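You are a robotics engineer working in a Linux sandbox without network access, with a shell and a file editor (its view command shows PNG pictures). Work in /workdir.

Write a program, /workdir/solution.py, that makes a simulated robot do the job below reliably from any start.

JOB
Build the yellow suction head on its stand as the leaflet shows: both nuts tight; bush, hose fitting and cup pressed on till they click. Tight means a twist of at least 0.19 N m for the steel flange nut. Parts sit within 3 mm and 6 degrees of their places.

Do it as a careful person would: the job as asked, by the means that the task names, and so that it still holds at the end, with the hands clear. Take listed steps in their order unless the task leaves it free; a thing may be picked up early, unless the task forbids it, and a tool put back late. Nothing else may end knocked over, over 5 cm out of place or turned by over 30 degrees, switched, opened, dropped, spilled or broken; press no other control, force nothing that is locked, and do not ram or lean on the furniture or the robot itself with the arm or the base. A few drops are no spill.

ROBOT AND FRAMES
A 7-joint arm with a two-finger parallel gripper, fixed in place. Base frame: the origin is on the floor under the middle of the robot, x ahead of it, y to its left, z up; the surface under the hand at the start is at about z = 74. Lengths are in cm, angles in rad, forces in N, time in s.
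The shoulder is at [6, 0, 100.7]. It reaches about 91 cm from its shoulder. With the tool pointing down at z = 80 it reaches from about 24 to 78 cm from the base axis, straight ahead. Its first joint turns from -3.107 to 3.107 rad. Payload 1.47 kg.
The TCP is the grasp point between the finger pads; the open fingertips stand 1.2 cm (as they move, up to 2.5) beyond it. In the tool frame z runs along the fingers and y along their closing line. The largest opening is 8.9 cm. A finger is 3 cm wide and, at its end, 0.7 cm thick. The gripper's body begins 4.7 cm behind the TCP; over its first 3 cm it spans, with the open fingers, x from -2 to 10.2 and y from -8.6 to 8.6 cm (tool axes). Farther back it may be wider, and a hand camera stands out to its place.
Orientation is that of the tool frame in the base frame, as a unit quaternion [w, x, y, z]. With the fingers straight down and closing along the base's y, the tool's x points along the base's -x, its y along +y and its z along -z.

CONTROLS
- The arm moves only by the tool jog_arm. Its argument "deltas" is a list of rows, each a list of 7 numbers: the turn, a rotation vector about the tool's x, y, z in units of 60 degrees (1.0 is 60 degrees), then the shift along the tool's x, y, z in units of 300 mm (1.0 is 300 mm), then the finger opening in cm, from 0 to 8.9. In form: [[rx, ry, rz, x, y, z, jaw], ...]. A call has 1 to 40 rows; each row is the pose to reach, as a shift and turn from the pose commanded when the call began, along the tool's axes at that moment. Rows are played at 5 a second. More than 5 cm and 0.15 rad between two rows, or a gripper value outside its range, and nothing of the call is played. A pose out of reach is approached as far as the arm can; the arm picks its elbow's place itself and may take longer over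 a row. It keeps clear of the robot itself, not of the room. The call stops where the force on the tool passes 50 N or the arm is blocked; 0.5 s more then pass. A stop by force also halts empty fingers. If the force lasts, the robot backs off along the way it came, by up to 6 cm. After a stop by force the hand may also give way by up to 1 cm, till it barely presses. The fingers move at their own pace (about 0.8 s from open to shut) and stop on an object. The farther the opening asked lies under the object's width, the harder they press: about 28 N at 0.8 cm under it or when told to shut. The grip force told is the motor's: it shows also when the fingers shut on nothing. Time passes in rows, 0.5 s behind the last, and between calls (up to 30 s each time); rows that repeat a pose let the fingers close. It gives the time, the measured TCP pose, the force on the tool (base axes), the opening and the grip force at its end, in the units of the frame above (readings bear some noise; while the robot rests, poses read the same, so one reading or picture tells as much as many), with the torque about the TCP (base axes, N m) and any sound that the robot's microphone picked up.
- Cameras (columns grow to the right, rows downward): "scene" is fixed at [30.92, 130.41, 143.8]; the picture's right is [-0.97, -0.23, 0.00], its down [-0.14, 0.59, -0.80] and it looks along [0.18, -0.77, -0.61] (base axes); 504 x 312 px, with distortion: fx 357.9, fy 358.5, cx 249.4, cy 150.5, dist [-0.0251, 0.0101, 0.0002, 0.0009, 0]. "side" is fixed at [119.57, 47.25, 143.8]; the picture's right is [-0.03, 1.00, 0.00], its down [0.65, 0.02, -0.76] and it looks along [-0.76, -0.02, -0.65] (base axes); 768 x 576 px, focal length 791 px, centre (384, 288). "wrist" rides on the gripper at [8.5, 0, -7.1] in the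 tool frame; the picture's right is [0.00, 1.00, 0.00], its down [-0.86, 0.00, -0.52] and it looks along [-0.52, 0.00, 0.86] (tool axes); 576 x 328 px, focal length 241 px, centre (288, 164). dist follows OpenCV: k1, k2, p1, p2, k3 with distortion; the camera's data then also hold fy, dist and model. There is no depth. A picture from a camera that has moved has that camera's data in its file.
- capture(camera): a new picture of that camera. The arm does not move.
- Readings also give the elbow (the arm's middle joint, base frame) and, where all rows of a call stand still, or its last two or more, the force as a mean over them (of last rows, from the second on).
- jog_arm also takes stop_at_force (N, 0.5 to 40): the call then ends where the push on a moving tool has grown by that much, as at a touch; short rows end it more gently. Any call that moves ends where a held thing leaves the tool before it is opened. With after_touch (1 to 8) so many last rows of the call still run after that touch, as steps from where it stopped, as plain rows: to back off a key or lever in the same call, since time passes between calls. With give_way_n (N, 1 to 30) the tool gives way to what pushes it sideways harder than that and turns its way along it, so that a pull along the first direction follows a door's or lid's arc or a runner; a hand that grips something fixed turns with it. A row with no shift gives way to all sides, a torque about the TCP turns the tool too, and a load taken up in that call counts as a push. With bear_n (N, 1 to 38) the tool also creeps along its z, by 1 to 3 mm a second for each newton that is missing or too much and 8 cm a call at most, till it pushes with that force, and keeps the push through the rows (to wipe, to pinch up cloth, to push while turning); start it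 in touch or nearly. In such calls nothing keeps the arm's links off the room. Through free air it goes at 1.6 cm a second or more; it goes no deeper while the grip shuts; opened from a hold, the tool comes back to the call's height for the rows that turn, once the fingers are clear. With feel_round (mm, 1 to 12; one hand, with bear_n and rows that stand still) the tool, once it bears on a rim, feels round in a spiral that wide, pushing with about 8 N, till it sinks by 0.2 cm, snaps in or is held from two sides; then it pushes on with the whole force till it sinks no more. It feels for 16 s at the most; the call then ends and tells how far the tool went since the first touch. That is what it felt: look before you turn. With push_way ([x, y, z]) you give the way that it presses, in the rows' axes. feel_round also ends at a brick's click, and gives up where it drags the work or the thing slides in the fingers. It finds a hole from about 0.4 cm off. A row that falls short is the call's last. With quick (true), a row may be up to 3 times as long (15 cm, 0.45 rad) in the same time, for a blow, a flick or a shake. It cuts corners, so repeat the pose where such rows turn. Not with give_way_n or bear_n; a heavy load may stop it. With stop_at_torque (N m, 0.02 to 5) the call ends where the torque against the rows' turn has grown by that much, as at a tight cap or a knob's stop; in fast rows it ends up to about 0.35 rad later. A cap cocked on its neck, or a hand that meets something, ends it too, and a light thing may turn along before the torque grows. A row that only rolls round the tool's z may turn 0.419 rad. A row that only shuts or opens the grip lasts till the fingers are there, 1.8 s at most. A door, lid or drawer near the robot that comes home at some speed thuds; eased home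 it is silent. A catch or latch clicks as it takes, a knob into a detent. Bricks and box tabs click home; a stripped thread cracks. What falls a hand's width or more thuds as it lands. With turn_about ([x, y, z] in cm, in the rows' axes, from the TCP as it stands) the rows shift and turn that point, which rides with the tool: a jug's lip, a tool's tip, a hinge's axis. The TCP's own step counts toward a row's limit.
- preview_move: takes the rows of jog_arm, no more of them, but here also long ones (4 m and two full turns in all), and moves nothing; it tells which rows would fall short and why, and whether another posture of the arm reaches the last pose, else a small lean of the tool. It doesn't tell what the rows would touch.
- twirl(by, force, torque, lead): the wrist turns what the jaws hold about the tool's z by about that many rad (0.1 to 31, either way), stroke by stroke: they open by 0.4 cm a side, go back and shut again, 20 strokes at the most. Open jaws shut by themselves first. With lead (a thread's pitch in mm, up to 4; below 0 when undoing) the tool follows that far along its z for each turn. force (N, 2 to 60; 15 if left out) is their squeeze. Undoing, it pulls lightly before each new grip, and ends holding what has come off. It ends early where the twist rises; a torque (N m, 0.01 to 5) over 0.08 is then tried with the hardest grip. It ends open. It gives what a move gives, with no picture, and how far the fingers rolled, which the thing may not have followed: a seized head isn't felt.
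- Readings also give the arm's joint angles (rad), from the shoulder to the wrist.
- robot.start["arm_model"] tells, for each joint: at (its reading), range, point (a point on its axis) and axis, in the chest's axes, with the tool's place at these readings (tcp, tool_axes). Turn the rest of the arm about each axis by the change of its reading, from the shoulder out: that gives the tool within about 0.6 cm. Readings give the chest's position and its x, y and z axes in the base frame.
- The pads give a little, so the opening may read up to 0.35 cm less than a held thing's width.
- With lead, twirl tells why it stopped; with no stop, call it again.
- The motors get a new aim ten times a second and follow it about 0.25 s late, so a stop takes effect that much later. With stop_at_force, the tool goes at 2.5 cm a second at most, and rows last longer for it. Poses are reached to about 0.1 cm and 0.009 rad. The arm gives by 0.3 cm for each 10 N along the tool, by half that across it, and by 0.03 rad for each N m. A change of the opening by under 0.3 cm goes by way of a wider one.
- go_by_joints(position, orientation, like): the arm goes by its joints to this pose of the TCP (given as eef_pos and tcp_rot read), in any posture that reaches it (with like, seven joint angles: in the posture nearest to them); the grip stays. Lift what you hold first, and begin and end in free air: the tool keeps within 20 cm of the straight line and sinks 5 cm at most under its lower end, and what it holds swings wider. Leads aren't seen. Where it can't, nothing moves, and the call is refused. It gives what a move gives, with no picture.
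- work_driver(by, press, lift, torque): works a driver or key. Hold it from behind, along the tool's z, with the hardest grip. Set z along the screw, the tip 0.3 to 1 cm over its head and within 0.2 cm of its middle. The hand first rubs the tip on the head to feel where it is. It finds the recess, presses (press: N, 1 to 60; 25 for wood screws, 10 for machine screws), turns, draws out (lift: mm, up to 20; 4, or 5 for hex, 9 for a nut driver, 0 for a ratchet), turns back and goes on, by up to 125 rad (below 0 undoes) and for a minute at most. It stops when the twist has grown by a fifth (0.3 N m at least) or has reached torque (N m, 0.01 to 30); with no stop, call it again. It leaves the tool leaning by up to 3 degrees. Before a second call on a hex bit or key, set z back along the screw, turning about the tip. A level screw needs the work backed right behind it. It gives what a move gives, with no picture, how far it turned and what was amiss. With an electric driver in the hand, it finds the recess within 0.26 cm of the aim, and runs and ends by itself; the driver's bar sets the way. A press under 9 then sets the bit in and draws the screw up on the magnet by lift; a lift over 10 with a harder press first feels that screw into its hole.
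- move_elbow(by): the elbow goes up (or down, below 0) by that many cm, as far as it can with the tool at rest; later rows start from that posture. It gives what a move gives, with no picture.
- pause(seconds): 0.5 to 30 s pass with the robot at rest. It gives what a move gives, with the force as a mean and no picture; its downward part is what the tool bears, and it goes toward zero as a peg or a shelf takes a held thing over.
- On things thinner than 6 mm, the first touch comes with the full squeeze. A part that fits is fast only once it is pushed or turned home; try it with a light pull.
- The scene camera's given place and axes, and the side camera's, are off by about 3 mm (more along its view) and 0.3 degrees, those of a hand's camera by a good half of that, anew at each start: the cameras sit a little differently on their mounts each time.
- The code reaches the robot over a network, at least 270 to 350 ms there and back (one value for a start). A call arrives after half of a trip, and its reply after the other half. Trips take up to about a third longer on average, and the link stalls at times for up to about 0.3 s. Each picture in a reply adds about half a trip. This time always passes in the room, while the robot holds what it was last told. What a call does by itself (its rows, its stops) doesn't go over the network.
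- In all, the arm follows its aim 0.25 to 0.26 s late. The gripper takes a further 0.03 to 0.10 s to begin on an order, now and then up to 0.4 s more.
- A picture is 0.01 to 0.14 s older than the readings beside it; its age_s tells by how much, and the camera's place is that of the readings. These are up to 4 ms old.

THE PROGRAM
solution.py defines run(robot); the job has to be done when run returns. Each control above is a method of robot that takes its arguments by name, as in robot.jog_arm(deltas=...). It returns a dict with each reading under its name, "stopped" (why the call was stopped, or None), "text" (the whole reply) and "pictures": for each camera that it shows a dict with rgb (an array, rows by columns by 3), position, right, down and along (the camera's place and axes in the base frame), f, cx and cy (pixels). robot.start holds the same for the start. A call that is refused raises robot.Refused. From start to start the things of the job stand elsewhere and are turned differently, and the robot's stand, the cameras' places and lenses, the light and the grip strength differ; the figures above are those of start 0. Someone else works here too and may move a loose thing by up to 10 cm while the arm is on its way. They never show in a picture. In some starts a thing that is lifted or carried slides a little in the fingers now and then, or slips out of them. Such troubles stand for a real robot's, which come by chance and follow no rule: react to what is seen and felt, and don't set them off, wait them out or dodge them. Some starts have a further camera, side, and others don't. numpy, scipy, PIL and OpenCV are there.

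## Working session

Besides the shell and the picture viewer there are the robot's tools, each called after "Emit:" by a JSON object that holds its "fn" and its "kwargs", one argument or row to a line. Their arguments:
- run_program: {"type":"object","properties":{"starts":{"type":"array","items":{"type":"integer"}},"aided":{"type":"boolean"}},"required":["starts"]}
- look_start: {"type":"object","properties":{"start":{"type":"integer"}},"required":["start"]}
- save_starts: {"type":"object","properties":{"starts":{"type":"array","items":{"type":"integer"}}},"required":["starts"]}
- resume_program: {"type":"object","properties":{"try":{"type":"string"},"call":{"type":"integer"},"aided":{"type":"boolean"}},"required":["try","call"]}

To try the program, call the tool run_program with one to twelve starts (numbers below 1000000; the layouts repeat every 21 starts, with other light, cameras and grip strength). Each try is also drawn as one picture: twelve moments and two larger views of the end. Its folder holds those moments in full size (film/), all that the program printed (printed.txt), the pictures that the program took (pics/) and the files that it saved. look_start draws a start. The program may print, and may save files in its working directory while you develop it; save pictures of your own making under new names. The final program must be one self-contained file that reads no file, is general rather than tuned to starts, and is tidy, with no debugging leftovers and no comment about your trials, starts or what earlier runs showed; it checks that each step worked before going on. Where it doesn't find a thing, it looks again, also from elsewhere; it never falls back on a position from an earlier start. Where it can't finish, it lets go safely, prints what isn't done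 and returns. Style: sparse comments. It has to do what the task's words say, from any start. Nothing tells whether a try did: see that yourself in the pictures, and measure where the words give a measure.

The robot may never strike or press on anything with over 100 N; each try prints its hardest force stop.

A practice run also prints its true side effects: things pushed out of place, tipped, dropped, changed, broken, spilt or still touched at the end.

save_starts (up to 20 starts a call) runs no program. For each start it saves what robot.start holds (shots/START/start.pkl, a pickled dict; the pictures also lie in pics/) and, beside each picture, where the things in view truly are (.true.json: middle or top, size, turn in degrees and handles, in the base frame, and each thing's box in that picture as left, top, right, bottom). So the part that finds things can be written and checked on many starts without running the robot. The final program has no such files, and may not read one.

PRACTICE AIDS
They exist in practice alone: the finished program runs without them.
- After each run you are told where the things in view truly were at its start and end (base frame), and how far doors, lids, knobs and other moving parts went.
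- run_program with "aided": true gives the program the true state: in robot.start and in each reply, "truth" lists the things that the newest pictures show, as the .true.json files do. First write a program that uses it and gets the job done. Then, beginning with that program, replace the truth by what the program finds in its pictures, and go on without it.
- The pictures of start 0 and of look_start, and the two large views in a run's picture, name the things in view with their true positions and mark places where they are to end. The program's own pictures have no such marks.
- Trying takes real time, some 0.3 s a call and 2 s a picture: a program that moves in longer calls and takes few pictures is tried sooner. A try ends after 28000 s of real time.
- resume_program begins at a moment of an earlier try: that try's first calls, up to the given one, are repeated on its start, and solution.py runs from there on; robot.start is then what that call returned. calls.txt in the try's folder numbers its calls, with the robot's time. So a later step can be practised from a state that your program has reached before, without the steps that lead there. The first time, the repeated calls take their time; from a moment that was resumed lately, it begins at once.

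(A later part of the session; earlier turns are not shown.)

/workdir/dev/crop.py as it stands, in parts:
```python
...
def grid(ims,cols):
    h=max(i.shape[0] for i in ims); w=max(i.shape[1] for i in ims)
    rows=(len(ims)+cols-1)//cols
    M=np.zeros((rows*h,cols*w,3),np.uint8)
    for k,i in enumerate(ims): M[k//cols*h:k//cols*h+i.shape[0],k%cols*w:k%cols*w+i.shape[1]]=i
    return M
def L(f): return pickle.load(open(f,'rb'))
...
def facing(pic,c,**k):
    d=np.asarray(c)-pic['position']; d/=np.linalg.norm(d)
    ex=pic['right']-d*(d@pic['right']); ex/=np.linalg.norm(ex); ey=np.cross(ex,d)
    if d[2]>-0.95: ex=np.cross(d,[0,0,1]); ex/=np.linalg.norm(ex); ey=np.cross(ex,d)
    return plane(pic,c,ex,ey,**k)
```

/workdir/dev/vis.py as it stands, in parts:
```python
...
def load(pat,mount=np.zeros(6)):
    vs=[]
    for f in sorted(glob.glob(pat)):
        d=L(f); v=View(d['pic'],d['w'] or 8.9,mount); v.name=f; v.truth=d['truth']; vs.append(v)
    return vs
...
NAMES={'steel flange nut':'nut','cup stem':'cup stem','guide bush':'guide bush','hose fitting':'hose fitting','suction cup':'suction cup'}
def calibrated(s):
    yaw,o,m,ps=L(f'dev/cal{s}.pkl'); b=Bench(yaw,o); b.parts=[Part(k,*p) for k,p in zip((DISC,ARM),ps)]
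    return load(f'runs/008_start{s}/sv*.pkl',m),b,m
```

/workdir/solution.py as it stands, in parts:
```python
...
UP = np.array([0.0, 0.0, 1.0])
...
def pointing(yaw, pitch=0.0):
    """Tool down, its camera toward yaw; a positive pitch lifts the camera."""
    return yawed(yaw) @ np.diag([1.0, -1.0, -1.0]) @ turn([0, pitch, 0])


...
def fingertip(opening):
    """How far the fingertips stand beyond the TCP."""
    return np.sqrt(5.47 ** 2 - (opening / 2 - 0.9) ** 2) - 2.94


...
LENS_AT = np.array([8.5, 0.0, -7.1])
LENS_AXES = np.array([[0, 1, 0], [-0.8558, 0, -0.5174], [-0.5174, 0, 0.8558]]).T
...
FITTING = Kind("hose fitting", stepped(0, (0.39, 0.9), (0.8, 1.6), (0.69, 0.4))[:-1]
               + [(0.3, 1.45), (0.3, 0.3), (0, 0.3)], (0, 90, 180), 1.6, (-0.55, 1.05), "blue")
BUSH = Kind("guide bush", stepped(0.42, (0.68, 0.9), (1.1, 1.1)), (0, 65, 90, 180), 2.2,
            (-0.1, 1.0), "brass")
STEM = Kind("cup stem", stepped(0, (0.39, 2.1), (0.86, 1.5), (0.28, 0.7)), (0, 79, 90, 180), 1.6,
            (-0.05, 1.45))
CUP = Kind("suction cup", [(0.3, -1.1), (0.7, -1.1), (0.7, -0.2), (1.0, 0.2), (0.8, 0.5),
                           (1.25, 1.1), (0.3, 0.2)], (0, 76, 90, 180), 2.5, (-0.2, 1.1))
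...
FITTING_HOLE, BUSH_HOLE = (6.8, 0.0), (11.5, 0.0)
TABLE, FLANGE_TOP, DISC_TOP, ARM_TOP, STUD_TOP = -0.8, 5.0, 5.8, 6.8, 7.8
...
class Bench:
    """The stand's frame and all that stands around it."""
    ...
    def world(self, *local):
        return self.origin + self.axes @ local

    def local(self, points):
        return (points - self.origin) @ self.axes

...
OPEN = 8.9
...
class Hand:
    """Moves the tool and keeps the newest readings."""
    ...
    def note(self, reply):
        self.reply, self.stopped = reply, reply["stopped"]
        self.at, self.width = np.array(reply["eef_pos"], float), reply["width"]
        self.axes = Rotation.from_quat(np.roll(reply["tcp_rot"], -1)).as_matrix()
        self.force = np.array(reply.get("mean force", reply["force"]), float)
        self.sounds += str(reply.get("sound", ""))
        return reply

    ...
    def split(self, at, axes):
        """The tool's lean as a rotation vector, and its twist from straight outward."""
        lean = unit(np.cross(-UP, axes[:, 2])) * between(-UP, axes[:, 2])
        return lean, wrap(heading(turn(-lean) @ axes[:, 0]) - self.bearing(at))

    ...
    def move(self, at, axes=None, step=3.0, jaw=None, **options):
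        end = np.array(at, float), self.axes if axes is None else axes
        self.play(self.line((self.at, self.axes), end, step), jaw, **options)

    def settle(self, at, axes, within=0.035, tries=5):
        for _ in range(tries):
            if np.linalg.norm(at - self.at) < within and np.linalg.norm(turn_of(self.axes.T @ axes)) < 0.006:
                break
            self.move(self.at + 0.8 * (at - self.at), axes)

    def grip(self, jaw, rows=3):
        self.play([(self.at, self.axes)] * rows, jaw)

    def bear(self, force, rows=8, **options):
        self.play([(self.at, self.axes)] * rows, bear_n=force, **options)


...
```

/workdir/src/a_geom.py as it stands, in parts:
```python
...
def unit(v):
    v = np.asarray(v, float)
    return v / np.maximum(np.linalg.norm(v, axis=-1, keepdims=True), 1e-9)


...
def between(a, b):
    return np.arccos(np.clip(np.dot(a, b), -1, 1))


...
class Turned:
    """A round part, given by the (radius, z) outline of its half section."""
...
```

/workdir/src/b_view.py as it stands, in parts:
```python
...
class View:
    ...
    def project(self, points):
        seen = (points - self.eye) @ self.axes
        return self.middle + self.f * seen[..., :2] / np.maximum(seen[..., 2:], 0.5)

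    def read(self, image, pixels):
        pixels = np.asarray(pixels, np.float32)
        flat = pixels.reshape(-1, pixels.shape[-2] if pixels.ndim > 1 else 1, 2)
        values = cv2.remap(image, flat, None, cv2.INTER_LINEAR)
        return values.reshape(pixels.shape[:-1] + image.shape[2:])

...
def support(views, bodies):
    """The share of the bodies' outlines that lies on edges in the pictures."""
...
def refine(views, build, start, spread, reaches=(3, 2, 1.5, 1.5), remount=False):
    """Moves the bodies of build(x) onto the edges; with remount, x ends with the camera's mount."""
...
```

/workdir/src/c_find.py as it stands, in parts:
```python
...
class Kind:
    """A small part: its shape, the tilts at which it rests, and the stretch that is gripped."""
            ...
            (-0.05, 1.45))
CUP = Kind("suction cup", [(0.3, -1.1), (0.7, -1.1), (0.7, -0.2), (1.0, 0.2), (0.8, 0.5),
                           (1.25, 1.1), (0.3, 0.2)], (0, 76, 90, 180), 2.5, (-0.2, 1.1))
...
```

View /workdir/start0/pics/000_side.png

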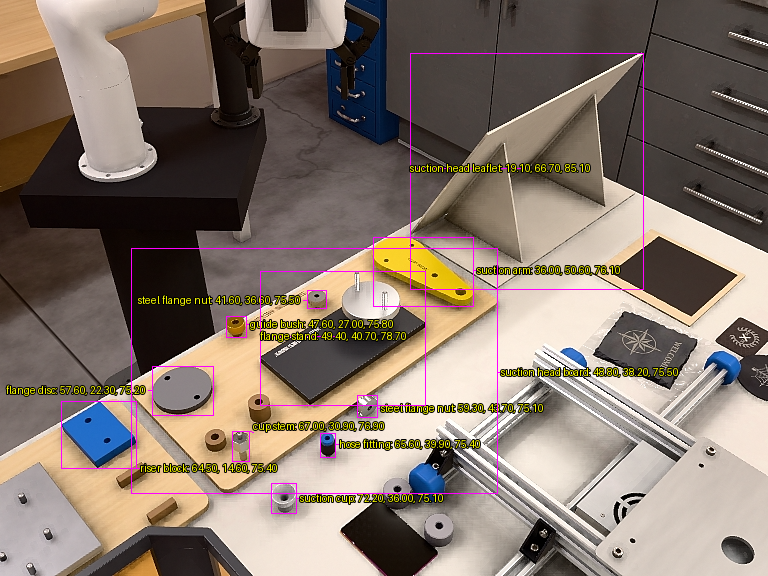

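```bash
cd /workdir; tail -3 runs/009_start15/calls.txt; python3 -c "
import pickle;s=pickle.load(open('runs/009_start15/state.pkl','rb'));print(s[0],s[1].tolist(),s[2].tolist())
import json;L=json.load(open('dev/layouts.json'))
for t in L['15']: print(t['name'],t['centre'],t['yaw'],t['tilt'])"
cat > dev/t7.py <<'E'


import pickle
np.set_printoptions(precision=2, suppress=True, linewidth=170)
def brief(h,tag):
    r=h.reply; extra=[l for l in r['text'].split('\n') if not l.startswith(('t:','eef','tcp','force','mean','torque','width','grasp','joint','elbow','chest','stops so'))]
    print(f"{tag}: t{r['t']} at{B.local(h.at)} tip{B.local(h.at)[2]-fingertip(h.width):.2f} F{h.force} w{h.width} g{r['grasp_force']}",' | '.join(extra)[:200])
def run(robot):
    global B
    h=Hand(robot); s=pickle.load(open('/workdir/runs/009_start15/state.pkl','rb')); mount=s[2]; n=[0]
    b=B=Bench(s[0],s[1]+[0,0,0.14])
    def look(name=None):
        o=robot.capture(camera='wrist'); n[0]+=1
        pickle.dump(dict(pic=o['pictures']['wrist'],w=h.width,truth=o.get('truth'),p=h.at,R=h.axes),open(f'v{n[0]:03d}.pkl','wb'))
        if name: print('   ',[(t['centre'],t['tilt'],t['foot_top_z']) for t in o['truth'] if t['name']==name])
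    def over(at,R,z=92):
        h.move([*h.at[:2],z]); h.move([*at[:2],z],R); h.move(at,R)
    R=pointing(b.yaw+np.pi/2)
    ps={p[0]:p[2] for p in s[4]}
    for kind,hole,seat,zc in [(FITTING,FITTING_HOLE,ARM_TOP+0.55,75.45),(BUSH,BUSH_HOLE,ARM_TOP+0.1,75.8),(STEM,BUSH_HOLE,ARM_TOP+1.1+0.05,None),(CUP,BUSH_HOLE,ARM_TOP+1.1+1.5+1.1,None)]:
        c=ps[kind.name].copy(); c[2]=zc or c[2]+0.14
        R=pointing(b.yaw+(0 if kind is FITTING else np.pi/2))
        g=c+(fingertip(kind.width)+kind.grip[0]+0.25)*UP
        over(g+3*UP,R); h.grip(4.2); look(kind.name); h.move(g,R,step=0.4,stop_at_force=5); h.settle(g,R); h.grip(kind.width-1.2,5); brief(h,'gripped '+kind.name); look(kind.name)
        off=h.axes.T@(c-h.at); off[1]=0
        R=pointing(b.yaw) if kind is FITTING else R
        pose=lambda z: b.world(*hole,z)-R@off
        depth={FITTING:0.9,BUSH:0.9,STEM:2.1,CUP:0.7}[kind]
        over(pose(seat+depth+1.0),R); h.settle(pose(seat+depth+0.3),R); brief(h,'over'); look(kind.name)
        h.move(pose(seat-0.3),R,step=0.1,stop_at_force=4); brief(h,'down'); print('want',b.local(pose(seat))); look(kind.name)
        for f in (8,16,24,32):
            h.bear(f,rows=8); brief(h,f'bear {f}'); look(kind.name)
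            if 'click' in h.reply['text']: print(h.reply.keys()); break
        h.grip(4.2,4); brief(h,'open'); h.move(h.at+5*UP); look(kind.name)
E
cat src/[a-d]_*.py dev/t7.py > solution.py
```

```text
121 382.9 s twirl
122 384.3 s jog_arm
123 384.6 s capture
5.498762386607841 [42.75648714287401, 19.045834813209627, 74.66101436854153] [0.08265973753264885, -0.03318895587962897, 0.1380501822149906, 0.0008667018451676619, -0.0006683590107750715, -0.0030170058409244717]
flange disc [54.1, -2.5, 75.2] -35.0 0
suction arm [32.4, 25.8, 76.1] 45.0 0
cup stem [61.7, 10.2, 76.9] 163.0 0
steel flange nut [31.2, 15.4, 75.5] -131.0 0
steel flange nut [60.0, 17.7, 74.7] 46.0 0
guide bush [46.8, 2.3, 75.8] -45.0 0
hose fitting [55.4, 19.8, 75.4] -137.0 0
suction cup [42.6, 6.5, 75.9] -45.0 0
flange stand [45.9, 15.9, 78.7] -45.0 0
```

Emit:
{"fn": "resume_program", "kwargs": {
  "try": "009_start15",
  "call": 123,
  "aided": true
}}

```text
start 15: the program ran to its end; ended at 591 s after 137 calls; force stops 1, the hardest at 50 N; side effects: none; picture: runs/010_start15/film.png
truly, at the start (base frame, cm): flange disc middle [54.1, -2.5, 75.2], turned -35.0 degrees; suction arm middle [32.4, 25.8, 76.1], turned 45.0 degrees; cup stem middle [61.7, 10.2, 76.9], turned 163.0 degrees; steel flange nut middle [31.2, 15.4, 75.5], turned -131.0 degrees; steel flange nut middle [60.0, 17.7, 74.7], turned 46.0 degrees; guide bush middle [46.8, 2.3, 75.8], turned -45.0 degrees; hose fitting middle [55.4, 19.8, 75.4], turned -137.0 degrees; suction cup middle [42.6, 6.5, 75.9], turned -45.0 degrees; flange stand middle [45.9, 15.9, 78.7], turned -45.0 degrees; suction head board middle [45.2, 13.5, 75.5], turned -45.0 degrees; grey spacer middle [67.4, 22.7,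 74.8], turned -45.0 degrees; riser block middle [61.0, -10.2, 75.4], turned -43.0 degrees; suction head leaflet middle [15.5, 41.6, 85.1], turned -46.0 degrees
truly, at the end (base frame, cm): flange disc middle [43.0, 19.2, 80.2], turned -44.0 degrees; suction arm middle [46.3, 15.9, 81.1], turned -45.0 degrees; cup stem middle [51.2, 11.1, 82.7], turned 162.0 degrees; steel flange nut middle [31.4, 15.4, 75.5], turned -131.0 degrees; steel flange nut middle [41.2, 17.3, 82.3], turned -145.0 degrees; guide bush middle [51.2, 11.1, 81.7], turned -37.0 degrees; hose fitting middle [60.9, 16.5, 74.8], turned 126.0 degrees; suction cup middle [51.2, 11.1, 85.2], turned -46.0 degrees; flange stand middle [46.1, 15.9, 78.7], turned -45.0 degrees; suction head board middle [45.4, 13.5, 75.5], turned -45.0 degrees; grey spacer middle [67.4, 22.7, 74.8], turned -45.0 degrees; riser block middle [61.0, -10.2, 75.4], turned -43.0 degrees; metal card middle [72.6, 22.0, 74.3], turned -45.0 degrees; metal card middle [72.7, 21.9, 74.0], turned -45.0 degrees; grey spacer middle [71.6, 26.9, 74.8], turned -45.0 degrees; jig plate middle [75.9, -16.1, 77.1], turned -45.0 degrees
  0.06] w4.19 g0.1 
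    [([51.1, 11.1, 81.8], 0, [80.8, 82.8])]
    [([61.8, 10.2, 76.9], 0, [74.8, 79.1])]
gripped cup stem: t510.3 at[19.7   7.08  4.91] tip2.38 F[ 0.14 -0.04 -0.11] w1.83 g28.1 
    [([61.8, 10.2, 76.9], 0, [74.8, 79.1])]
over: t521.5 at[11.5  -0.01 13.1 ] tip10.57 F[-0.3  0.1  0. ] w1.83 g28.4 
    [([51.0, 11.0, 85.1], 0, [83.0, 87.3])]
down: t528.2 at[11.53  0.04 10.7 ] tip8.17 F[-0.2  1.9 -0.1] w1.83 g27.8 heard: snap | stopped in row 27: the force on the tool changed by as much as was asked; the commanded pose now lies on the row's line, as far along as the tool got
want [11.5  -0.03 10.66]
    [([51.0, 11.0, 82.8], 0, [80.6, 84.9])]
bear 8: t531.4 at[11.54  0.04 10.69] tip8.16 F[-2.49  1.22  7.6 ] w1.83 g27.8 
    [([51.0, 11.0, 82.7], 0, [80.6, 84.9])]
bear 16: t534.4 at[11.56  0.06 10.67] tip8.14 F[-6.27  0.28 15.33] w1.83 g27.8 
    [([51.1, 11.0, 82.7], 0, [80.6, 84.9])]
bear 24: t537.4 at[11.55  0.17 10.38] tip7.85 F[-8.08 -0.07 21.47] w1.83 g28.0 
    [([51.1, 11.0, 82.7], 0, [80.6, 84.9])]
bear 32: t540.4 at[11.58  0.21 10.35] tip7.82 F[-12.23  -1.56  31.53] w1.83 g27.9 
    [([51.2, 11.1, 82.7], 0, [80.6, 84.9])]
open: t544.0 at[11.6   0.24 10.42] tip8.02 F[-0.34  0.04 -0.19] w4.16 g0.2 
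    [([51.2, 11.1, 82.8], 0, [80.6, 84.9])]
    [([42.7, 6.6, 75.9], 0, [74.8, 77.0])]
gripped suction cup: t561.8 at[ 8.84 -8.95  3.65] tip1.13 F[0.11 0.08 0.34] w2.5 g27.8 
    [([42.8, 6.5, 75.9], 0, [74.8, 77.0])]
over: t570.3 at[11.48  0.01 14.08] tip11.56 F[ 0.3 -0.6  0.3] w2.5 g27.9 
    [([50.9, 11.0, 86.3], 0, [85.2, 87.4])]
down: t573.2 at[11.54  0.02 13.78] tip11.26 F[-0.2  0.1  0.1] w2.5 g27.7 stopped in row 7: the force on the tool changed by as much as was asked; the commanded pose now lies on the row's line, as far along as the tool got
want [11.5  -0.01 13.08]
    [([51.0, 11.0, 86.0], 0, [84.9, 87.1])]
bear 8: t576.1 at[11.55  0.13 12.97] tip10.45 F[-1.    0.54  5.07] w2.5 g27.5 heard: snap
    [([51.1, 11.0, 85.2], 0, [84.1, 86.3])]
bear 16: t579.2 at[11.61  0.23 12.94] tip10.42 F[-3.78  0.29 14.91] w2.5 g27.6 heard: pop
    [([51.2, 11.1, 85.2], 1, [84.1, 86.3])]
bear 24: t582.3 at[11.72  0.39 12.89] tip10.37 F[-4.51 -0.33 22.63] w2.5 g27.3 
    [([51.3, 11.1, 85.2], 3, [84.0, 86.4])]
bear 32: t585.4 at[11.8   0.51 11.95] tip9.43 F[-3.49 -0.21 26.73] w2.44 g27.6 
    [([51.4, 11.1, 85.2], 3, [84.0, 86.4])]
open: t588.7 at[11.75  0.47 11.9 ] tip9.50 F[0.21 0.06 0.16] w4.15 g0.1 
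    [([51.2, 11.1, 85.2], 0, [84.1, 86.3])]
```

```bash
cd /workdir; head -34 runs/010_start15/printed.txt | cut -c1-230
```

```text
    [([60.9, 16.5, 74.8], 91, [73.7, 75.9])]
gripped hose fitting: t410.0 at[8.46 9.39 2.95] tip0.46 F[-0.06 -0.04 -0.25] w0.43 g0.0 
    [([60.9, 16.5, 74.8], 91, [73.7, 75.9])]
over: t420.7 at[ 6.79  0.01 10.85] tip8.36 F[-0.1 -0.3  0.8] w0.43 g0.1 
    [([60.9, 16.5, 74.8], 91, [73.7, 75.9])]
down: t425.1 at[6.79 0.01 9.3 ] tip6.81 F[-0.1 -0.2  0. ] w0.43 g0.0 
want [6.76 0.   9.65]
    [([60.9, 16.5, 74.8], 91, [73.7, 75.9])]
bear 8: t428.1 at[6.83 0.15 9.2 ] tip6.74 F[-1.79 -1.18  7.46] w0.04 g1.5 
    [([60.9, 16.5, 74.8], 91, [73.7, 75.9])]
bear 16: t431.1 at[6.84 0.18 9.17] tip6.71 F[-5.43 -2.35 15.41] w0.04 g1.3 
    [([60.9, 16.5, 74.8], 91, [73.7, 75.9])]
bear 24: t434.1 at[6.85 0.2  9.15] tip6.69 F[-7.49 -3.73 23.22] w0.09 g1.6 
    [([60.9, 16.5, 74.8], 91, [73.7, 75.9])]
bear 32: t437.2 at[6.87 0.27 9.13] tip6.66 F[-10.74  -4.3   31.31] w0.13 g1.4 
    [([60.9, 16.5, 74.8], 91, [73.7, 75.9])]
open: t440.8 at[6.92 0.37 9.29] tip6.89 F[0.03 0.11 0.14] w4.2 g0.1 
    [([60.9, 16.5, 74.8], 91, [73.7, 75.9])]
    [([46.9, 2.3, 75.8], 0, [74.8, 76.8])]
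gripped guide bush: t461.9 at[14.79 -8.97  3.77] tip1.24 F[0.29 0.29 0.14] w2.28 g27.5 
    [([46.9, 2.3, 75.8], 1, [74.8, 76.8])]
over: t473.0 at[11.54  0.11 10.84] tip8.31 F[ 0.   0.1 -0.6] w2.28 g27.7 
    [([51.0, 11.0, 82.9], 1, [81.9, 83.9])]
down: t475.4 at[11.56  0.16 10.53] tip8.00 F[0.3 0.5 0.9] w2.28 g28.3 stopped in row 5: the force on the tool changed by as much as was asked; the commanded pose now lies on the row's line, as far along as the tool got
want [11.5   0.04  9.67]
    [([51.0, 11.0, 82.6], 1, [81.6, 83.6])]
bear 8: t478.5 at[11.59  0.24 10.51] tip7.98 F[-2.41 -0.48  7.3 ] w2.28 g27.9 
    [([51.1, 11.0, 82.6], 2, [81.5, 83.6])]
bear 16: t481.5 at[11.54  0.39 10.32] tip7.80 F[-3.68  0.57 14.07] w2.33 g27.9 
    [([51.2, 11.1, 82.5], 8, [81.4, 83.7])]
bear 24: t484.6 at[11.5   0.25  9.11] tip6.58 F[-6.72 -0.42 18.29] w2.28 g27.6 
    [([51.0, 11.0, 81.6], 7, [80.5, 82.8])]
bear 32: t487.7 at[11.55  0.31  9.08] tip6.55 F[-13.02  -2.94  30.84] w2.28 g27.6 
    [([51.1, 11.1, 81.6], 7, [80.5, 82.7])]
```

View /workdir/runs/010_start15/film.png

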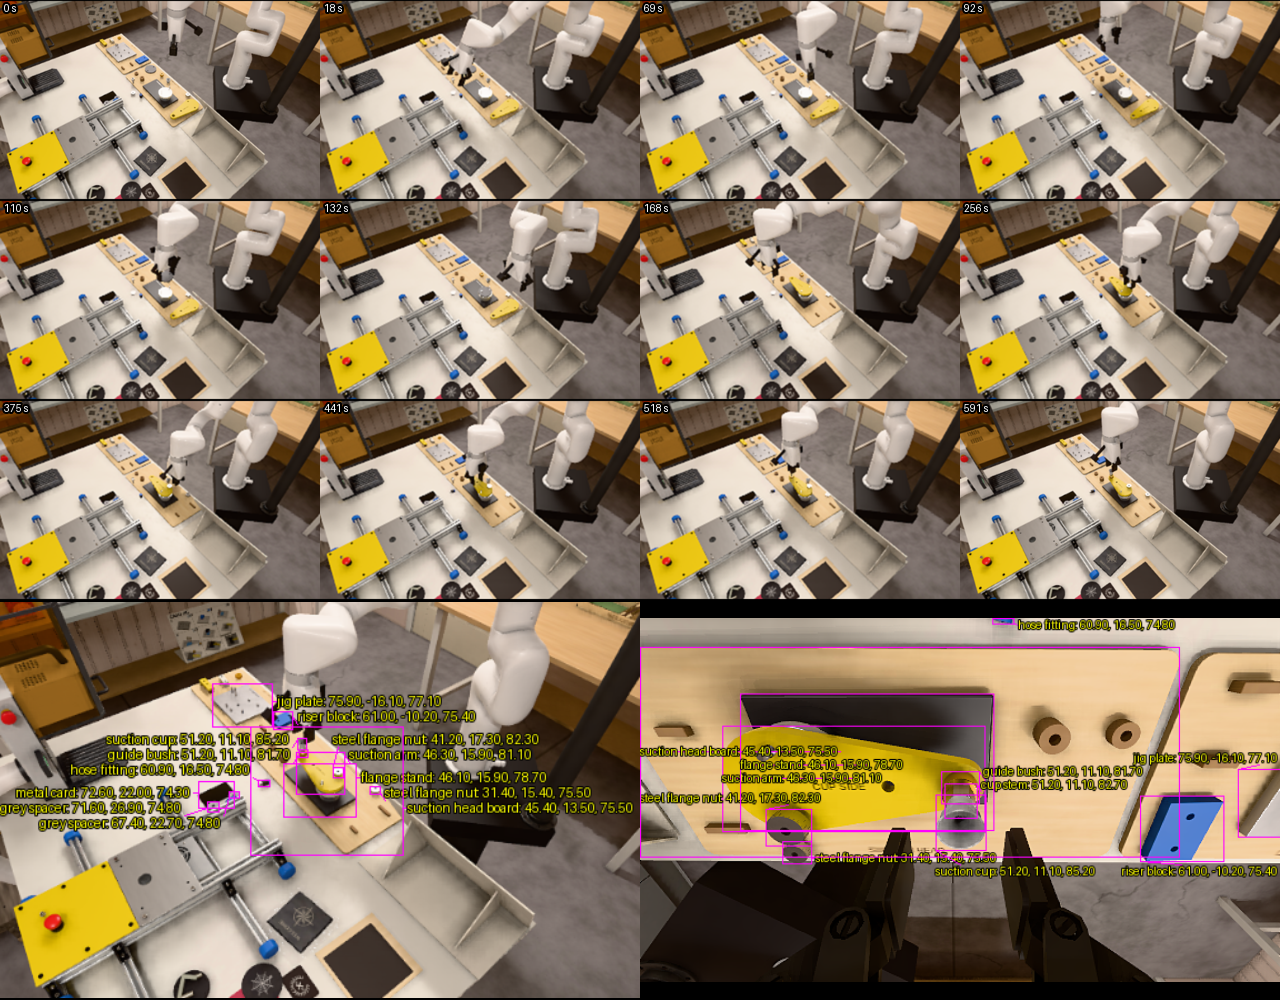

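```bash
cd /workdir; cat > /tmp/a.py <<'E'
exec(open('dev/vis.py').read())
for d in ('009','010'):
  for f in sorted(glob.glob(f'runs/{d}_start15/v0*.pkl')):
    x=L(f); print(f[5:8],f[-7:-4],np.round(x['p'],1),x['w'],[(t['name'][-5:],t['centre'],t['tilt']) for t in x['truth'] or [] if t['name'] in('hose fitting','flange stand')])
E
python3 /tmp/a.py | awk 'NR>14 && NR<44' | cut -c1-150; ls runs/010_start15/pics | head -3
```

```text
009 015 [29.2 22.4 77.4] 7.4 [('tting', [55.4, 19.8, 75.4], 0), ('stand', [45.9, 15.9, 78.7], 0)]
009 016 [42.7 19.  84.7] 7.4 [('tting', [55.4, 19.8, 75.4], 0), ('stand', [45.9, 15.9, 78.7], 0)]
009 017 [42.8 19.  87.3] 8.87 [('tting', [55.4, 19.8, 75.4], 0), ('stand', [45.9, 15.9, 78.7], 0)]
009 018 [60.  17.6 79.9] 3.99 [('tting', [55.4, 19.8, 75.4], 0), ('stand', [45.9, 15.9, 78.7], 0)]
009 019 [60.1 17.6 76.8] 2.3 [('tting', [55.4, 19.8, 75.4], 0), ('stand', [45.9, 15.9, 78.7], 0)]
009 020 [41.  17.2 85.7] 2.3 [('tting', [55.4, 19.8, 75.4], 0), ('stand', [45.9, 15.9, 78.7], 0)]
009 021 [40.9 17.3 89.3] 1.19 [('tting', [55.4, 19.8, 75.4], 0), ('stand', [45.9, 15.9, 78.7], 0)]
009 022 [38.   8.8 81.3] 4.03 [('tting', [55.4, 19.8, 75.4], 0), ('stand', [45.9, 15.9, 78.7], 0)]
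009 023 [37.9  8.8 78. ] 1.2 [('tting', [55.4, 19.8, 75.4], 0), ('stand', [45.9, 15.9, 78.7], 0)]
009 024 [44.5 20.8 85.8] 1.2 [('tting', [55.4, 19.8, 75.4], 0), ('stand', [45.9, 15.9, 78.7], 0)]
009 025 [44.5 20.8 90. ] 1.18 [('tting', [55.4, 19.8, 75.4], 0), ('stand', [45.9, 15.9, 78.7], 0)]
010 001 [55.4 19.7 80.8] 4.2 [('tting', [60.9, 16.5, 74.8], 91), ('stand', [45.9, 15.9, 78.7], 0)]
010 002 [55.4 19.7 77.8] 0.43 [('tting', [60.9, 16.5, 74.8], 91), ('stand', [45.9, 15.9, 78.7], 0)]
010 003 [47.6 14.2 85.6] 0.43 [('tting', [60.9, 16.5, 74.8], 91), ('stand', [45.9, 15.9, 78.7], 0)]
010 004 [47.6 14.2 84.1] 0.43 [('tting', [60.9, 16.5, 74.8], 91), ('stand', [45.9, 15.9, 78.7], 0)]
010 005 [47.7 14.3 84. ] 0.04 [('tting', [60.9, 16.5, 74.8], 91), ('stand', [45.9, 15.9, 78.7], 0)]
010 006 [47.7 14.3 84. ] 0.04 [('tting', [60.9, 16.5, 74.8], 91), ('stand', [45.9, 15.9, 78.7], 0)]
010 007 [47.8 14.4 84. ] 0.09 [('tting', [60.9, 16.5, 74.8], 91), ('stand', [45.9, 16.0, 78.7], 0)]
010 008 [47.8 14.4 83.9] 0.13 [('tting', [60.9, 16.5, 74.8], 91), ('stand', [45.9, 16.0, 78.7], 0)]
010 009 [47.6 14.2 87.2] 4.2 [('tting', [60.9, 16.5, 74.8], 91), ('stand', [45.9, 16.0, 78.7], 0)]
010 010 [46.8  2.3 81.6] 4.2 [('tting', [60.9, 16.5, 74.8], 91), ('stand', [45.9, 16.0, 78.7], 0)]
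010 011 [46.9  2.2 78.6] 2.28 [('tting', [60.9, 16.5, 74.8], 91), ('stand', [45.9, 16.0, 78.7], 0)]
010 012 [51.  11.  85.6] 2.28 [('tting', [60.9, 16.5, 74.8], 91), ('stand', [45.9, 16.0, 78.7], 0)]
010 013 [51.  11.  85.3] 2.28 [('tting', [60.9, 16.5, 74.8], 91), ('stand', [45.9, 16.0, 78.7], 0)]
010 014 [51.1 11.  85.3] 2.28 [('tting', [60.9, 16.5, 74.8], 91), ('stand', [46.0, 16.0, 78.7], 0)]
010 015 [51.2 11.2 85.1] 2.33 [('tting', [60.9, 16.5, 74.8], 91), ('stand', [46.0, 16.0, 78.7], 0)]
010 016 [51.1 11.1 83.9] 2.28 [('tting', [60.9, 16.5, 74.8], 91), ('stand', [46.0, 16.0, 78.7], 0)]
010 017 [51.2 11.1 83.9] 2.28 [('tting', [60.9, 16.5, 74.8], 91), ('stand', [46.0, 16.0, 78.7], 0)]
010 018 [50.9 11.  87.1] 4.19 [('tting', [60.9, 16.5, 74.8], 91), ('stand', [46.0, 16.0, 78.7], 0)]
149_wrist.json
149_wrist.png
155_wrist.json
```

```bash
cd /workdir
cat > dev/t8.py <<'E'


import pickle
np.set_printoptions(precision=2, suppress=True, linewidth=170)
def brief(h,tag):
    r=h.reply; extra=[l for l in r['text'].split('\n') if not l.startswith(('t:','eef','tcp','force','mean','torque','width','grasp','joint','elbow','chest','stops so'))]
    print(f"{tag}: t{r['t']} at{B.local(h.at)} tip{B.local(h.at)[2]-fingertip(h.width):.2f} F{h.force} w{h.width} g{r['grasp_force']}",' | '.join(extra)[:200],[k for k in r if k not in K0])
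def run(robot):
    global B,K0
    K0=list(robot.start)
    h=Hand(robot); s=pickle.load(open('/workdir/runs/009_start15/state.pkl','rb')); mount=s[2]; n=[0]
    b=B=Bench(s[0],s[1]+[0,0,0.14]); b.origin[:2]+=[0.27,0.07]
    def look(name=None):
        o=robot.capture(camera='wrist'); n[0]+=1
        pickle.dump(dict(pic=o['pictures']['wrist'],w=h.width,truth=o.get('truth'),p=h.at,R=h.axes),open(f'v{n[0]:03d}.pkl','wb'))
        if name: print('   ',[(t['centre'],t['tilt'],t['yaw']) for t in o['truth'] if name in t['name']])
    def over(at,R,z=95):
        h.move([*h.at[:2],z]); h.move([*at[:2],z],R); h.move(at,R)
    def aim(t,d,yaw,pitch):
        R=pointing(yaw,np.radians(pitch)); return t-d*R@LENS_AXES[:,2]-R@LENS_AT,R
    h.grip(OPEN)
    for yaw,p in [(90,-15),(90,-40),(0,-40),(-90,-40)]:
        at,R=aim(b.world(11.5,0,10.4),9,b.yaw+np.radians(yaw),p)
        at,R=aim(b.world(11.5,0,11.4),10,b.yaw+np.radians(yaw),p)
        over(at,R,99); look('cup')
    c=np.array([31.4+.1,15.4,75.5]); R=pointing(b.yaw+np.pi/2)
    g=c+(fingertip(2.3)-0.2+0.15)*UP
    over(g+3*UP,R); h.grip(4.2); look('nut'); h.move(g,R,step=0.4,stop_at_force=5); h.settle(g,R); h.grip(1.2,5); brief(h,'gripped'); look('nut')
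    off=h.axes.T@(c-h.at); off[1]=0
    pose=lambda z: b.world(0.15,2.5+0.2,z+0.7)-R@off
    over(pose(STUD_TOP+0.8),R,92); h.settle(pose(STUD_TOP+0.3),R); brief(h,'over'); look('nut')
    h.move(pose(STUD_TOP-0.6),R,step=0.1,stop_at_force=3); brief(h,'down'); print('want',b.local(pose(STUD_TOP))); look('nut')
    h.bear(6,rows=4,feel_round=4); brief(h,'feel'); print(h.reply['text'][-400:]); look('nut')
    h.grip(4.2,4); brief(h,'open'); h.move(h.at+3*UP); look('nut'); robot.pause(seconds=5); look('nut'); look('stand')
    h.move(h.at-3*UP); h.grip(1.2,5); brief(h,'regrip')
    for k in range(4):
        h.note(robot.twirl(by=31,force=20,torque=0.3,lead=1.0)); brief(h,'twirl'); look('nut')
        if h.stopped: break
    print(h.reply['text'])
    h.move(h.at+5*UP); look('stand')
E
cat src/[a-d]_*.py dev/t8.py > solution.py; tail -1 runs/010_start15/calls.txt
```

```text
260 590.4 s capture
```

Emit:
{"fn": "resume_program", "kwargs": {
  "try": "010_start15",
  "call": 260,
  "aided": true
}}

```text
start 15: the program ran to its end; ended at 831 s after 55 calls; force stops 0; side effects: none; picture: runs/011_start15/film.png
truly, at the start (base frame, cm): flange disc middle [54.1, -2.5, 75.2], turned -35.0 degrees; suction arm middle [32.4, 25.8, 76.1], turned 45.0 degrees; cup stem middle [61.7, 10.2, 76.9], turned 163.0 degrees; steel flange nut middle [31.2, 15.4, 75.5], turned -131.0 degrees; steel flange nut middle [60.0, 17.7, 74.7], turned 46.0 degrees; guide bush middle [46.8, 2.3, 75.8], turned -45.0 degrees; hose fitting middle [55.4, 19.8, 75.4], turned -137.0 degrees; suction cup middle [42.6, 6.5, 75.9], turned -45.0 degrees; flange stand middle [45.9, 15.9, 78.7], turned -45.0 degrees; suction head board middle [45.2, 13.5, 75.5], turned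 -45.0 degrees; grey spacer middle [67.4, 22.7, 74.8], turned -45.0 degrees; riser block middle [61.0, -10.2, 75.4], turned -43.0 degrees; suction head leaflet middle [15.5, 41.6, 85.1], turned -46.0 degrees
truly, at the end (base frame, cm): suction arm middle [46.3, 15.9, 81.1], turned -44.0 degrees; cup stem middle [51.2, 11.2, 82.7], turned 164.0 degrees; steel flange nut middle [44.7, 20.9, 82.3], turned -157.0 degrees; steel flange nut middle [41.2, 17.4, 82.3], turned -143.0 degrees; guide bush middle [51.2, 11.2, 81.7], turned -44.0 degrees; hose fitting middle [60.9, 16.5, 74.8], turned 126.0 degrees; suction cup middle [51.2, 11.2, 85.2], turned -45.0 degrees; flange stand middle [46.1, 16.0, 78.7], turned -45.0 degrees; suction head board middle [45.4, 13.5, 75.5], turned -45.0 degrees; grey spacer middle [67.4, 22.7, 74.8], turned -45.0 degrees; grey spacer middle [71.6, 26.9, 74.8], turned -45.0 degrees; metal card middle [72.6, 22.0, 74.3], turned -45.0 degrees; metal card middle [72.7, 21.9, 74.0], turned -45.0 degrees; engraved slate coaster middle [44.5, 53.6, 74.3], turned -34.0 degrees; bubble wrap sleeve middle [44.7, 54.1, 74.0]; suction head leaflet middle [15.6, 42.9, 85.1], turned -43.0 degrees
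nt since the first touch: [-0.28, 0.03, -0.42] | stopped in row 4: it sank and bears again, or is held from two sides; the commanded pose is now the measured one ['mean force', "joints allow a turn about the tool's z of", 'the tool went since the first touch', 'stopped in row 4']
86]
elbow: [12.31, 3.82, 129.44]
joints allow a turn about the tool's z of: [3.316, -2.793]
the tool went since the first touch: [-0.28, 0.03, -0.42]
chest position: [-0.0, -0.02, 100.7]
chest axes: [[1.0, 0.0, 0.0], [0.0, 1.0, 0.0], [0.0, 0.0, 1.0]]
stops so far: 1, the hardest at 50 N
stopped in row 4: it sank and bears again, or is held from two sides; the commanded pose is now the measured one
    [([44.7, 20.9, 82.9], 0, -134.0), ([41.2, 17.3, 82.3], 0, -144.0)]
open: t665.0 at[-0.13  2.57 10.56] tip8.16 F[0.19 0.15 0.07] w4.21 g0.1  ['mean force', "joints allow a turn about the tool's z of"]
    [([44.7, 20.9, 82.9], 0, -134.0), ([41.2, 17.3, 82.3], 0, -144.0)]
    [([44.7, 20.9, 82.9], 0, -134.0), ([41.2, 17.3, 82.3], 0, -144.0)]
    [([46.1, 16.0, 78.7], 0, -45.0)]
regrip: t677.3 at[-0.11  2.57 10.68] tip8.15 F[-0.22  0.08  0.13] w2.27 g28.1  ['mean force', "joints allow a turn about the tool's z of"]
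twirl: t738.6 at[-0.1   2.44 10.38] tip7.92 F[-0.15  0.05  0.09] w3.51 g0.0 fingers rolled: 18.675 | strokes: 7 ['mean force', 'fingers rolled', 'strokes']
    [([44.7, 20.9, 82.6], 0, -125.0), ([41.2, 17.3, 82.3], 0, -143.0)]
twirl: t807.6 at[-0.11  2.38 10.06] tip7.60 F[ 0.1  -0.2  -0.22] w3.51 g0.0 fingers rolled: 18.85 | strokes: 7 ['mean force', 'fingers rolled', 'strokes']
    [([44.7, 20.9, 82.3], 0, -125.0), ([41.2, 17.4, 82.3], 0, -143.0)]
twirl: t828.2 at[-0.12  2.4  10.09] tip7.63 F[ 0.14 -0.1  -0.24] w3.51 g0.2 fingers rolled: 0.367 | strokes: 2 | stopped: the twist at the wrist rose to the torque asked for ['mean force', 'fingers rolled', 'strokes']
    [([44.7, 20.9, 82.3], 0, -157.0), ([41.2, 17.4, 82.3], 0, -143.0)]
t: 828.2
eef_pos: [44.64, 20.9, 84.89]
tcp_rot: [-0.005, 0.981, 0.193, 0.002]
force: [0.8, -0.4, 0.9]
mean force: [0.14, -0.1, -0.24]
torque: [-0.01, 0.0, -0.01]
width: 3.51
grasp_force: 0.2
joint angles: [0.269, 0.073, 0.225, 2.328, -0.012, 0.737, 0.113]
elbow: [12.58, 3.04, 129.41]
chest position: [-0.0, -0.02, 100.7]
chest axes: [[1.0, 0.0, 0.0], [0.0, 1.0, 0.0], [0.0, 0.0, 1.0]]
stops so far: 1, the hardest at 50 N
fingers rolled: 0.367
strokes: 2
stopped: the twist at the wrist rose to the torque asked for
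    [([46.1, 16.0, 78.7], 0, -45.0)]
```

```bash
cd /workdir; head -16 runs/011_start15/printed.txt | cut -c1-200; sed -n 261,285p runs/011_start15/calls.txt | tr '\n' ';'; cat > /tmp/a.py <<'E'
exec(open('dev/vis.py').read())
ims=[]
for k in (1,2,3,4):
    x=L(f'runs/011_start15/v00{k}.pkl'); c=np.array([51.22,11.13,85.2]); ims.append(facing(x['pic'],c,half=2.2,ppc=70))
    d=x['pic']['position']-c; print(np.degrees(between(unit(d),UP)),np.linalg.norm(d),[t['centre'] for t in x['truth'] if 'leaf' in t['name']])
cv2.imwrite('v/a.png',grid(ims,4))
E
python3 /tmp/a.py
```

```text
    [([51.2, 11.1, 82.8], 0, 164.0), ([51.2, 11.1, 85.2], 0, -45.0)]
    [([51.2, 11.1, 82.8], 0, 164.0), ([51.2, 11.1, 85.2], 0, -45.0)]
    [([51.2, 11.1, 82.8], 0, 164.0), ([51.2, 11.1, 85.2], 0, -45.0)]
    [([51.2, 11.1, 82.8], 0, 164.0), ([51.2, 11.1, 85.2], 0, -45.0)]
    [([31.4, 15.4, 75.5], 0, -131.0), ([41.2, 17.3, 82.3], 0, -144.0)]
gripped: t639.0 at[ -5.51 -10.77   3.2 ] tip0.68 F[ 0.05 -0.04  0.21] w2.32 g27.8  ['mean force', "joints allow a turn about the tool's z of"]
    [([31.4, 15.3, 75.5], 0, -133.0), ([41.2, 17.3, 82.3], 0, -144.0)]
over: t650.2 at[ 0.13  2.82 11.29] tip8.77 F[-0.5  0.2  0.2] w2.32 g27.4  ["joints allow a turn about the tool's z of"]
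    [([45.0, 20.9, 83.6], 0, -133.0), ([41.2, 17.3, 82.3], 0, -144.0)]
down: t652.5 at[ 0.08  2.73 11.01] tip8.49 F[-0.8 -1.1  0.2] w2.32 g27.6 stopped in row 5: the force on the tool changed by as much as was asked; the commanded pose now lies on the row's line, as far 
want [ 0.15  2.71 11.  ]
    [([44.9, 20.9, 83.3], 0, -133.0), ([41.2, 17.3, 82.3], 0, -144.0)]
feel: t662.4 at[-0.13  2.57 10.56] tip8.03 F[-0.19 -0.63  5.46] w2.29 g28.2 the tool went since the first touch: [-0.28, 0.03, -0.42] | stopped in row 4: it sank and bears again, or is held from two s
86]
elbow: [12.31, 3.82, 129.44]
joints allow a turn about the tool's z of: [3.316, -2.793]
261 590.6 s jog_arm;262 592.3 s jog_arm;263 593.8 s jog_arm;264 595.5 s jog_arm;265 596.0 s capture;266 597.9 s jog_arm;267 599.5 s jog_arm;268 601.2 s jog_arm;269 601.6 s capture;270 603.5 s jog_arm;271 608.9 s jog_arm;272 610.5 s jog_arm;273 610.8 s capture;274 612.7 s jog_arm;275 618.0 s jog_arm;276 619.7 s jog_arm;277 620.1 s capture;278 621.6 s jog_arm;279 628.9 s jog_arm;280 630.8 s jog_arm;281 632.6 s jog_arm;282 633.0 s capture;283 635.6 s jog_arm;284 636.7 s jog_arm;285 639.0 s jog_arm;41.891839216849334 10.6662130111863 []
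66.46833180152593 10.118824042348002 []
66.83079414822323 10.191947802064135 []
66.37796996312748 10.481622011883466 []
```

View /workdir/v/a.png

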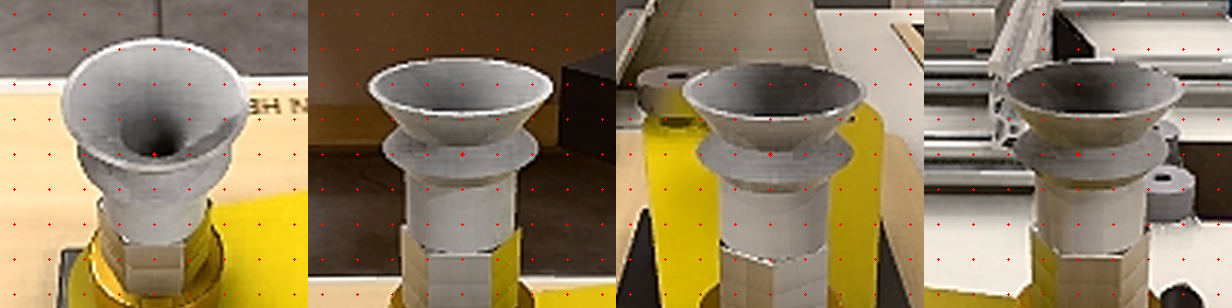

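View /workdir/runs/011_start15/film.png

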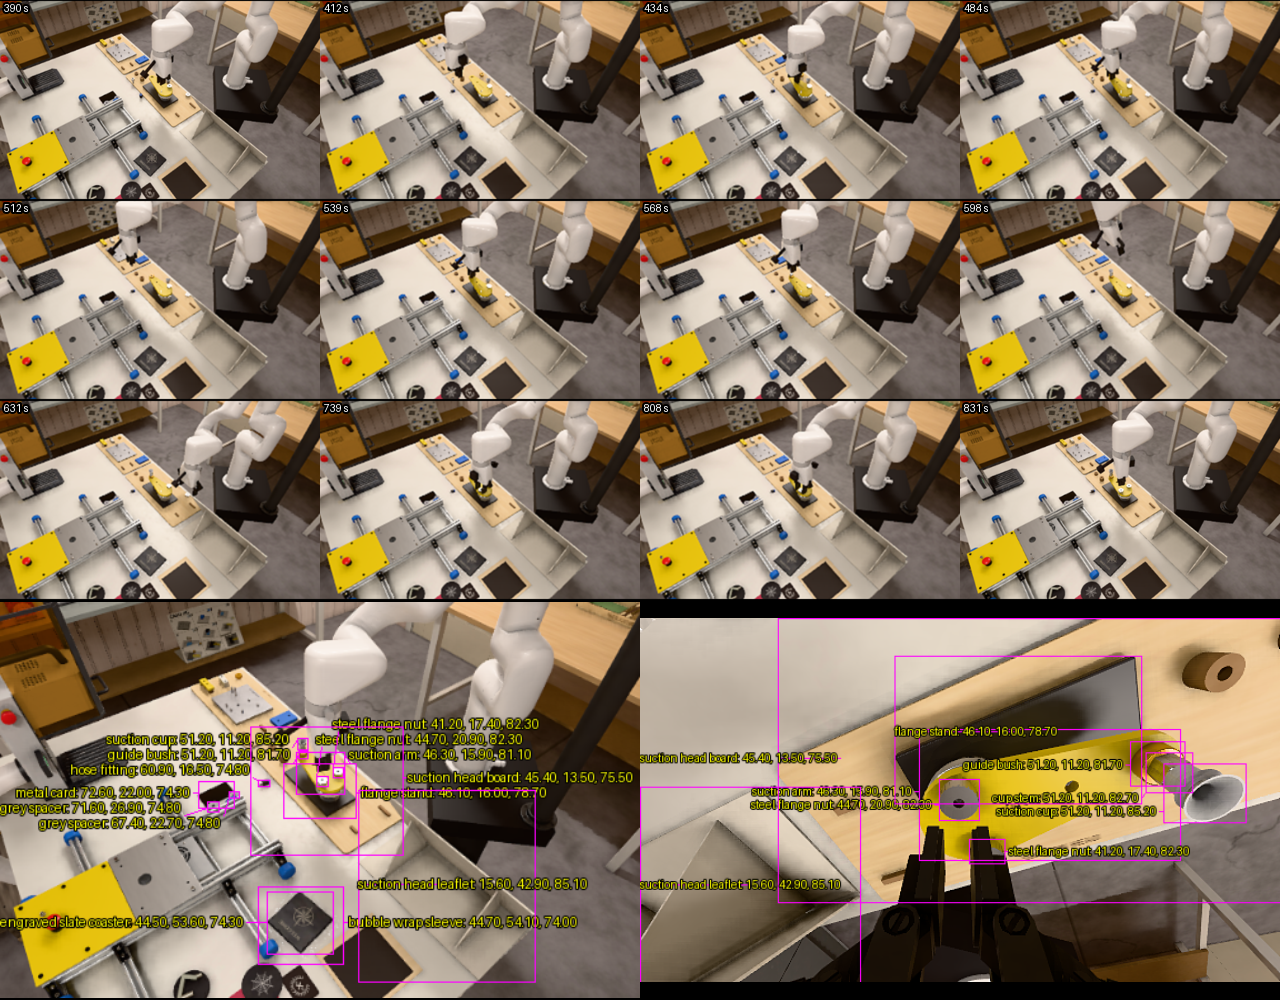

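```bash
cd /workdir; cat > /tmp/a.py <<'E'
exec(open('dev/vis.py').read())
for d in ('009','010','011'):
  print(d,[(f[-6:-4],t['centre'][:2],t['yaw']) for f in sorted(glob.glob(f'runs/{d}_start15/v0*.pkl')) for t in L(f)['truth'] or [] if 'leaf' in t['name']])
m=L('runs/009_start15/state.pkl')[2]
vs=load('runs/011_start15/v00[1-4].pkl',m)
sec=[(0.3,-1.1),(0.78,-1.1),(0.78,-0.25),(1.08,0.05),(0.7,0.35),(1.25,1.05),(1.25,1.1),(1.17,1.1),(0.3,0.2)]
sh=Turned(sec)
x=refine(vs,lambda x:[(sh,np.eye(3),np.array([51.25,11.13,85.1])+x)],np.zeros(3),[.3,.3,.3],(4,3,2,1.5,1.5)); c=np.array([51.25,11.13,85.1])+x; print(c,support(vs,[(sh,np.eye(3),c)]))
cv2.imwrite('v/a.png',grid([over(v,[(sh,np.eye(3),c)],4,c,40) for v in vs],4))
E
python3 /tmp/a.py
```

```text
009 [('01', [15.5, 41.6], -46.0), ('02', [15.5, 41.6], -46.0), ('06', [15.5, 41.6], -46.0), ('08', [15.5, 41.6], -46.0), ('09', [15.5, 41.6], -46.0), ('12', [15.5, 41.6], -46.0), ('13', [15.5, 41.6], -46.0), ('14', [15.5, 41.8], -45.0), ('15', [15.6, 42.8], -43.0), ('17', [15.6, 42.8], -43.0), ('20', [15.6, 42.8], -43.0), ('21', [15.6, 42.8], -43.0), ('22', [15.6, 42.8], -43.0), ('23', [15.6, 42.8], -43.0)]
010 []
011 [('05', [15.6, 42.9], -43.0), ('06', [15.6, 42.9], -43.0), ('16', [15.6, 42.9], -43.0)]
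[51.247 11.043 85.131] 0.4169704354686368
```

View /workdir/v/a.png

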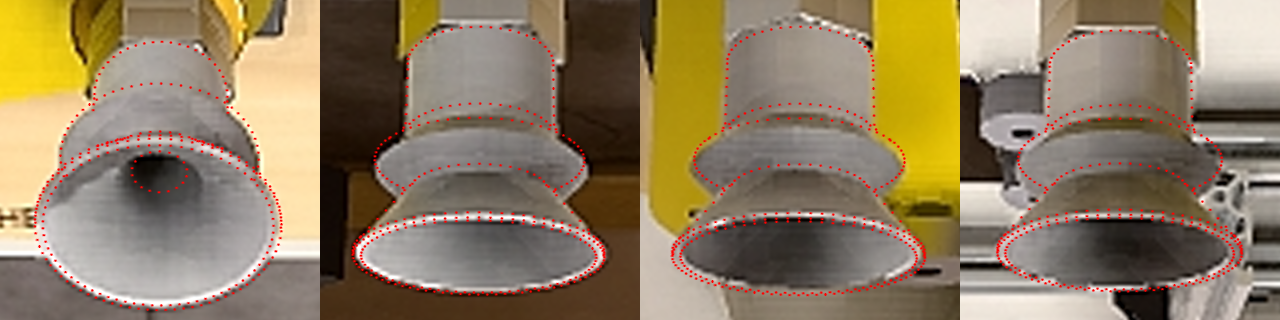

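```bash
cd /workdir; python3 - <<'E'
import re
s=open('src/c_find.py').read()
a=s.index('CUP = Kind('); b=s.index('KINDS =')
s=s[:a]+'''CUP = Kind("suction cup", [(0.3, -1.1), (0.78, -1.1), (0.78, -0.2), (1.08, 0.05), (0.7, 0.3),
                           (1.24, 1.08), (0.3, 0.2)], (0, 78, 180), 2.5, (0.0, 1.1))
'''+s[b:]
open('src/c_find.py','w').write(s)
E
cat > /tmp/a.py <<'E'
exec(open('dev/vis.py').read())
import collections
seen=collections.defaultdict(set)
for s in range(21):
    T={}
    for f in glob.glob(f'shots/{s}/**/*.true.json',recursive=True):
        d=json.load(open(f)); d=d if isinstance(d,list) else d.get('things',d)
        for t in d: T[(t['name'],tuple(t['centre']))]=t
    st=[t for t in T.values() if t['name']=='flange stand'][0]; o=np.array(st['centre'])-4.5*U; o[2]=74.8
    for t in T.values():
        if t['name'] not in NAMES and t['name'] not in('flange stand',):
            d=np.array(t['centre'])-o; seen[t['name']].add((round(d@U),round(d@V),round(d[2],1),tuple(t['size']),round(t.get('yaw',0)+45),t.get('tilt')))
for k,v in seen.items(): print(k,[tuple(map(lambda x:x if isinstance(x,tuple) or x is None else float(x),a)) for a in sorted(v,key=str)][:22 if k in('flange disc','suction arm') else 5])
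vs,b,m=calibrated(6)
ov=load('runs/008_start6/over.pkl',m)
P=lambda x,y,z:b.world(x,y,z)
def draw(v):
    im=cv2.resize(v.rgb[...,::-1].astype(np.uint8),None,fx=1.1,fy=1.1)
    for y in range(-14,10,2):
        for z in np.arange(0,23,2):
            u=v.project(P(-18.7,y,z-0.8))*1.1; cv2.circle(im,(int(u[0]),int(u[1])),2 if (y%10==0 and z%10==0) else 1,(0,0,255),-1)
    return im
cv2.imwrite('v/a.png',grid([draw(v) for v in (ov[0],vs[0],vs[6],vs[9])],2))
E
python3 /tmp/a.py
```

```text
Traceback (most recent call last):
  File "/tmp/a.py", line 9, in <module>
    st=[t for t in T.values() if t['name']=='flange stand'][0]; o=np.array(st['centre'])-4.5*U; o[2]=74.8
       ~~~~~~~~~~~~~~~~~~~~~~~~~~~~~~~~~~~~~~~~~~~~~~~~~~~~^^^
IndexError: list index out of range
```

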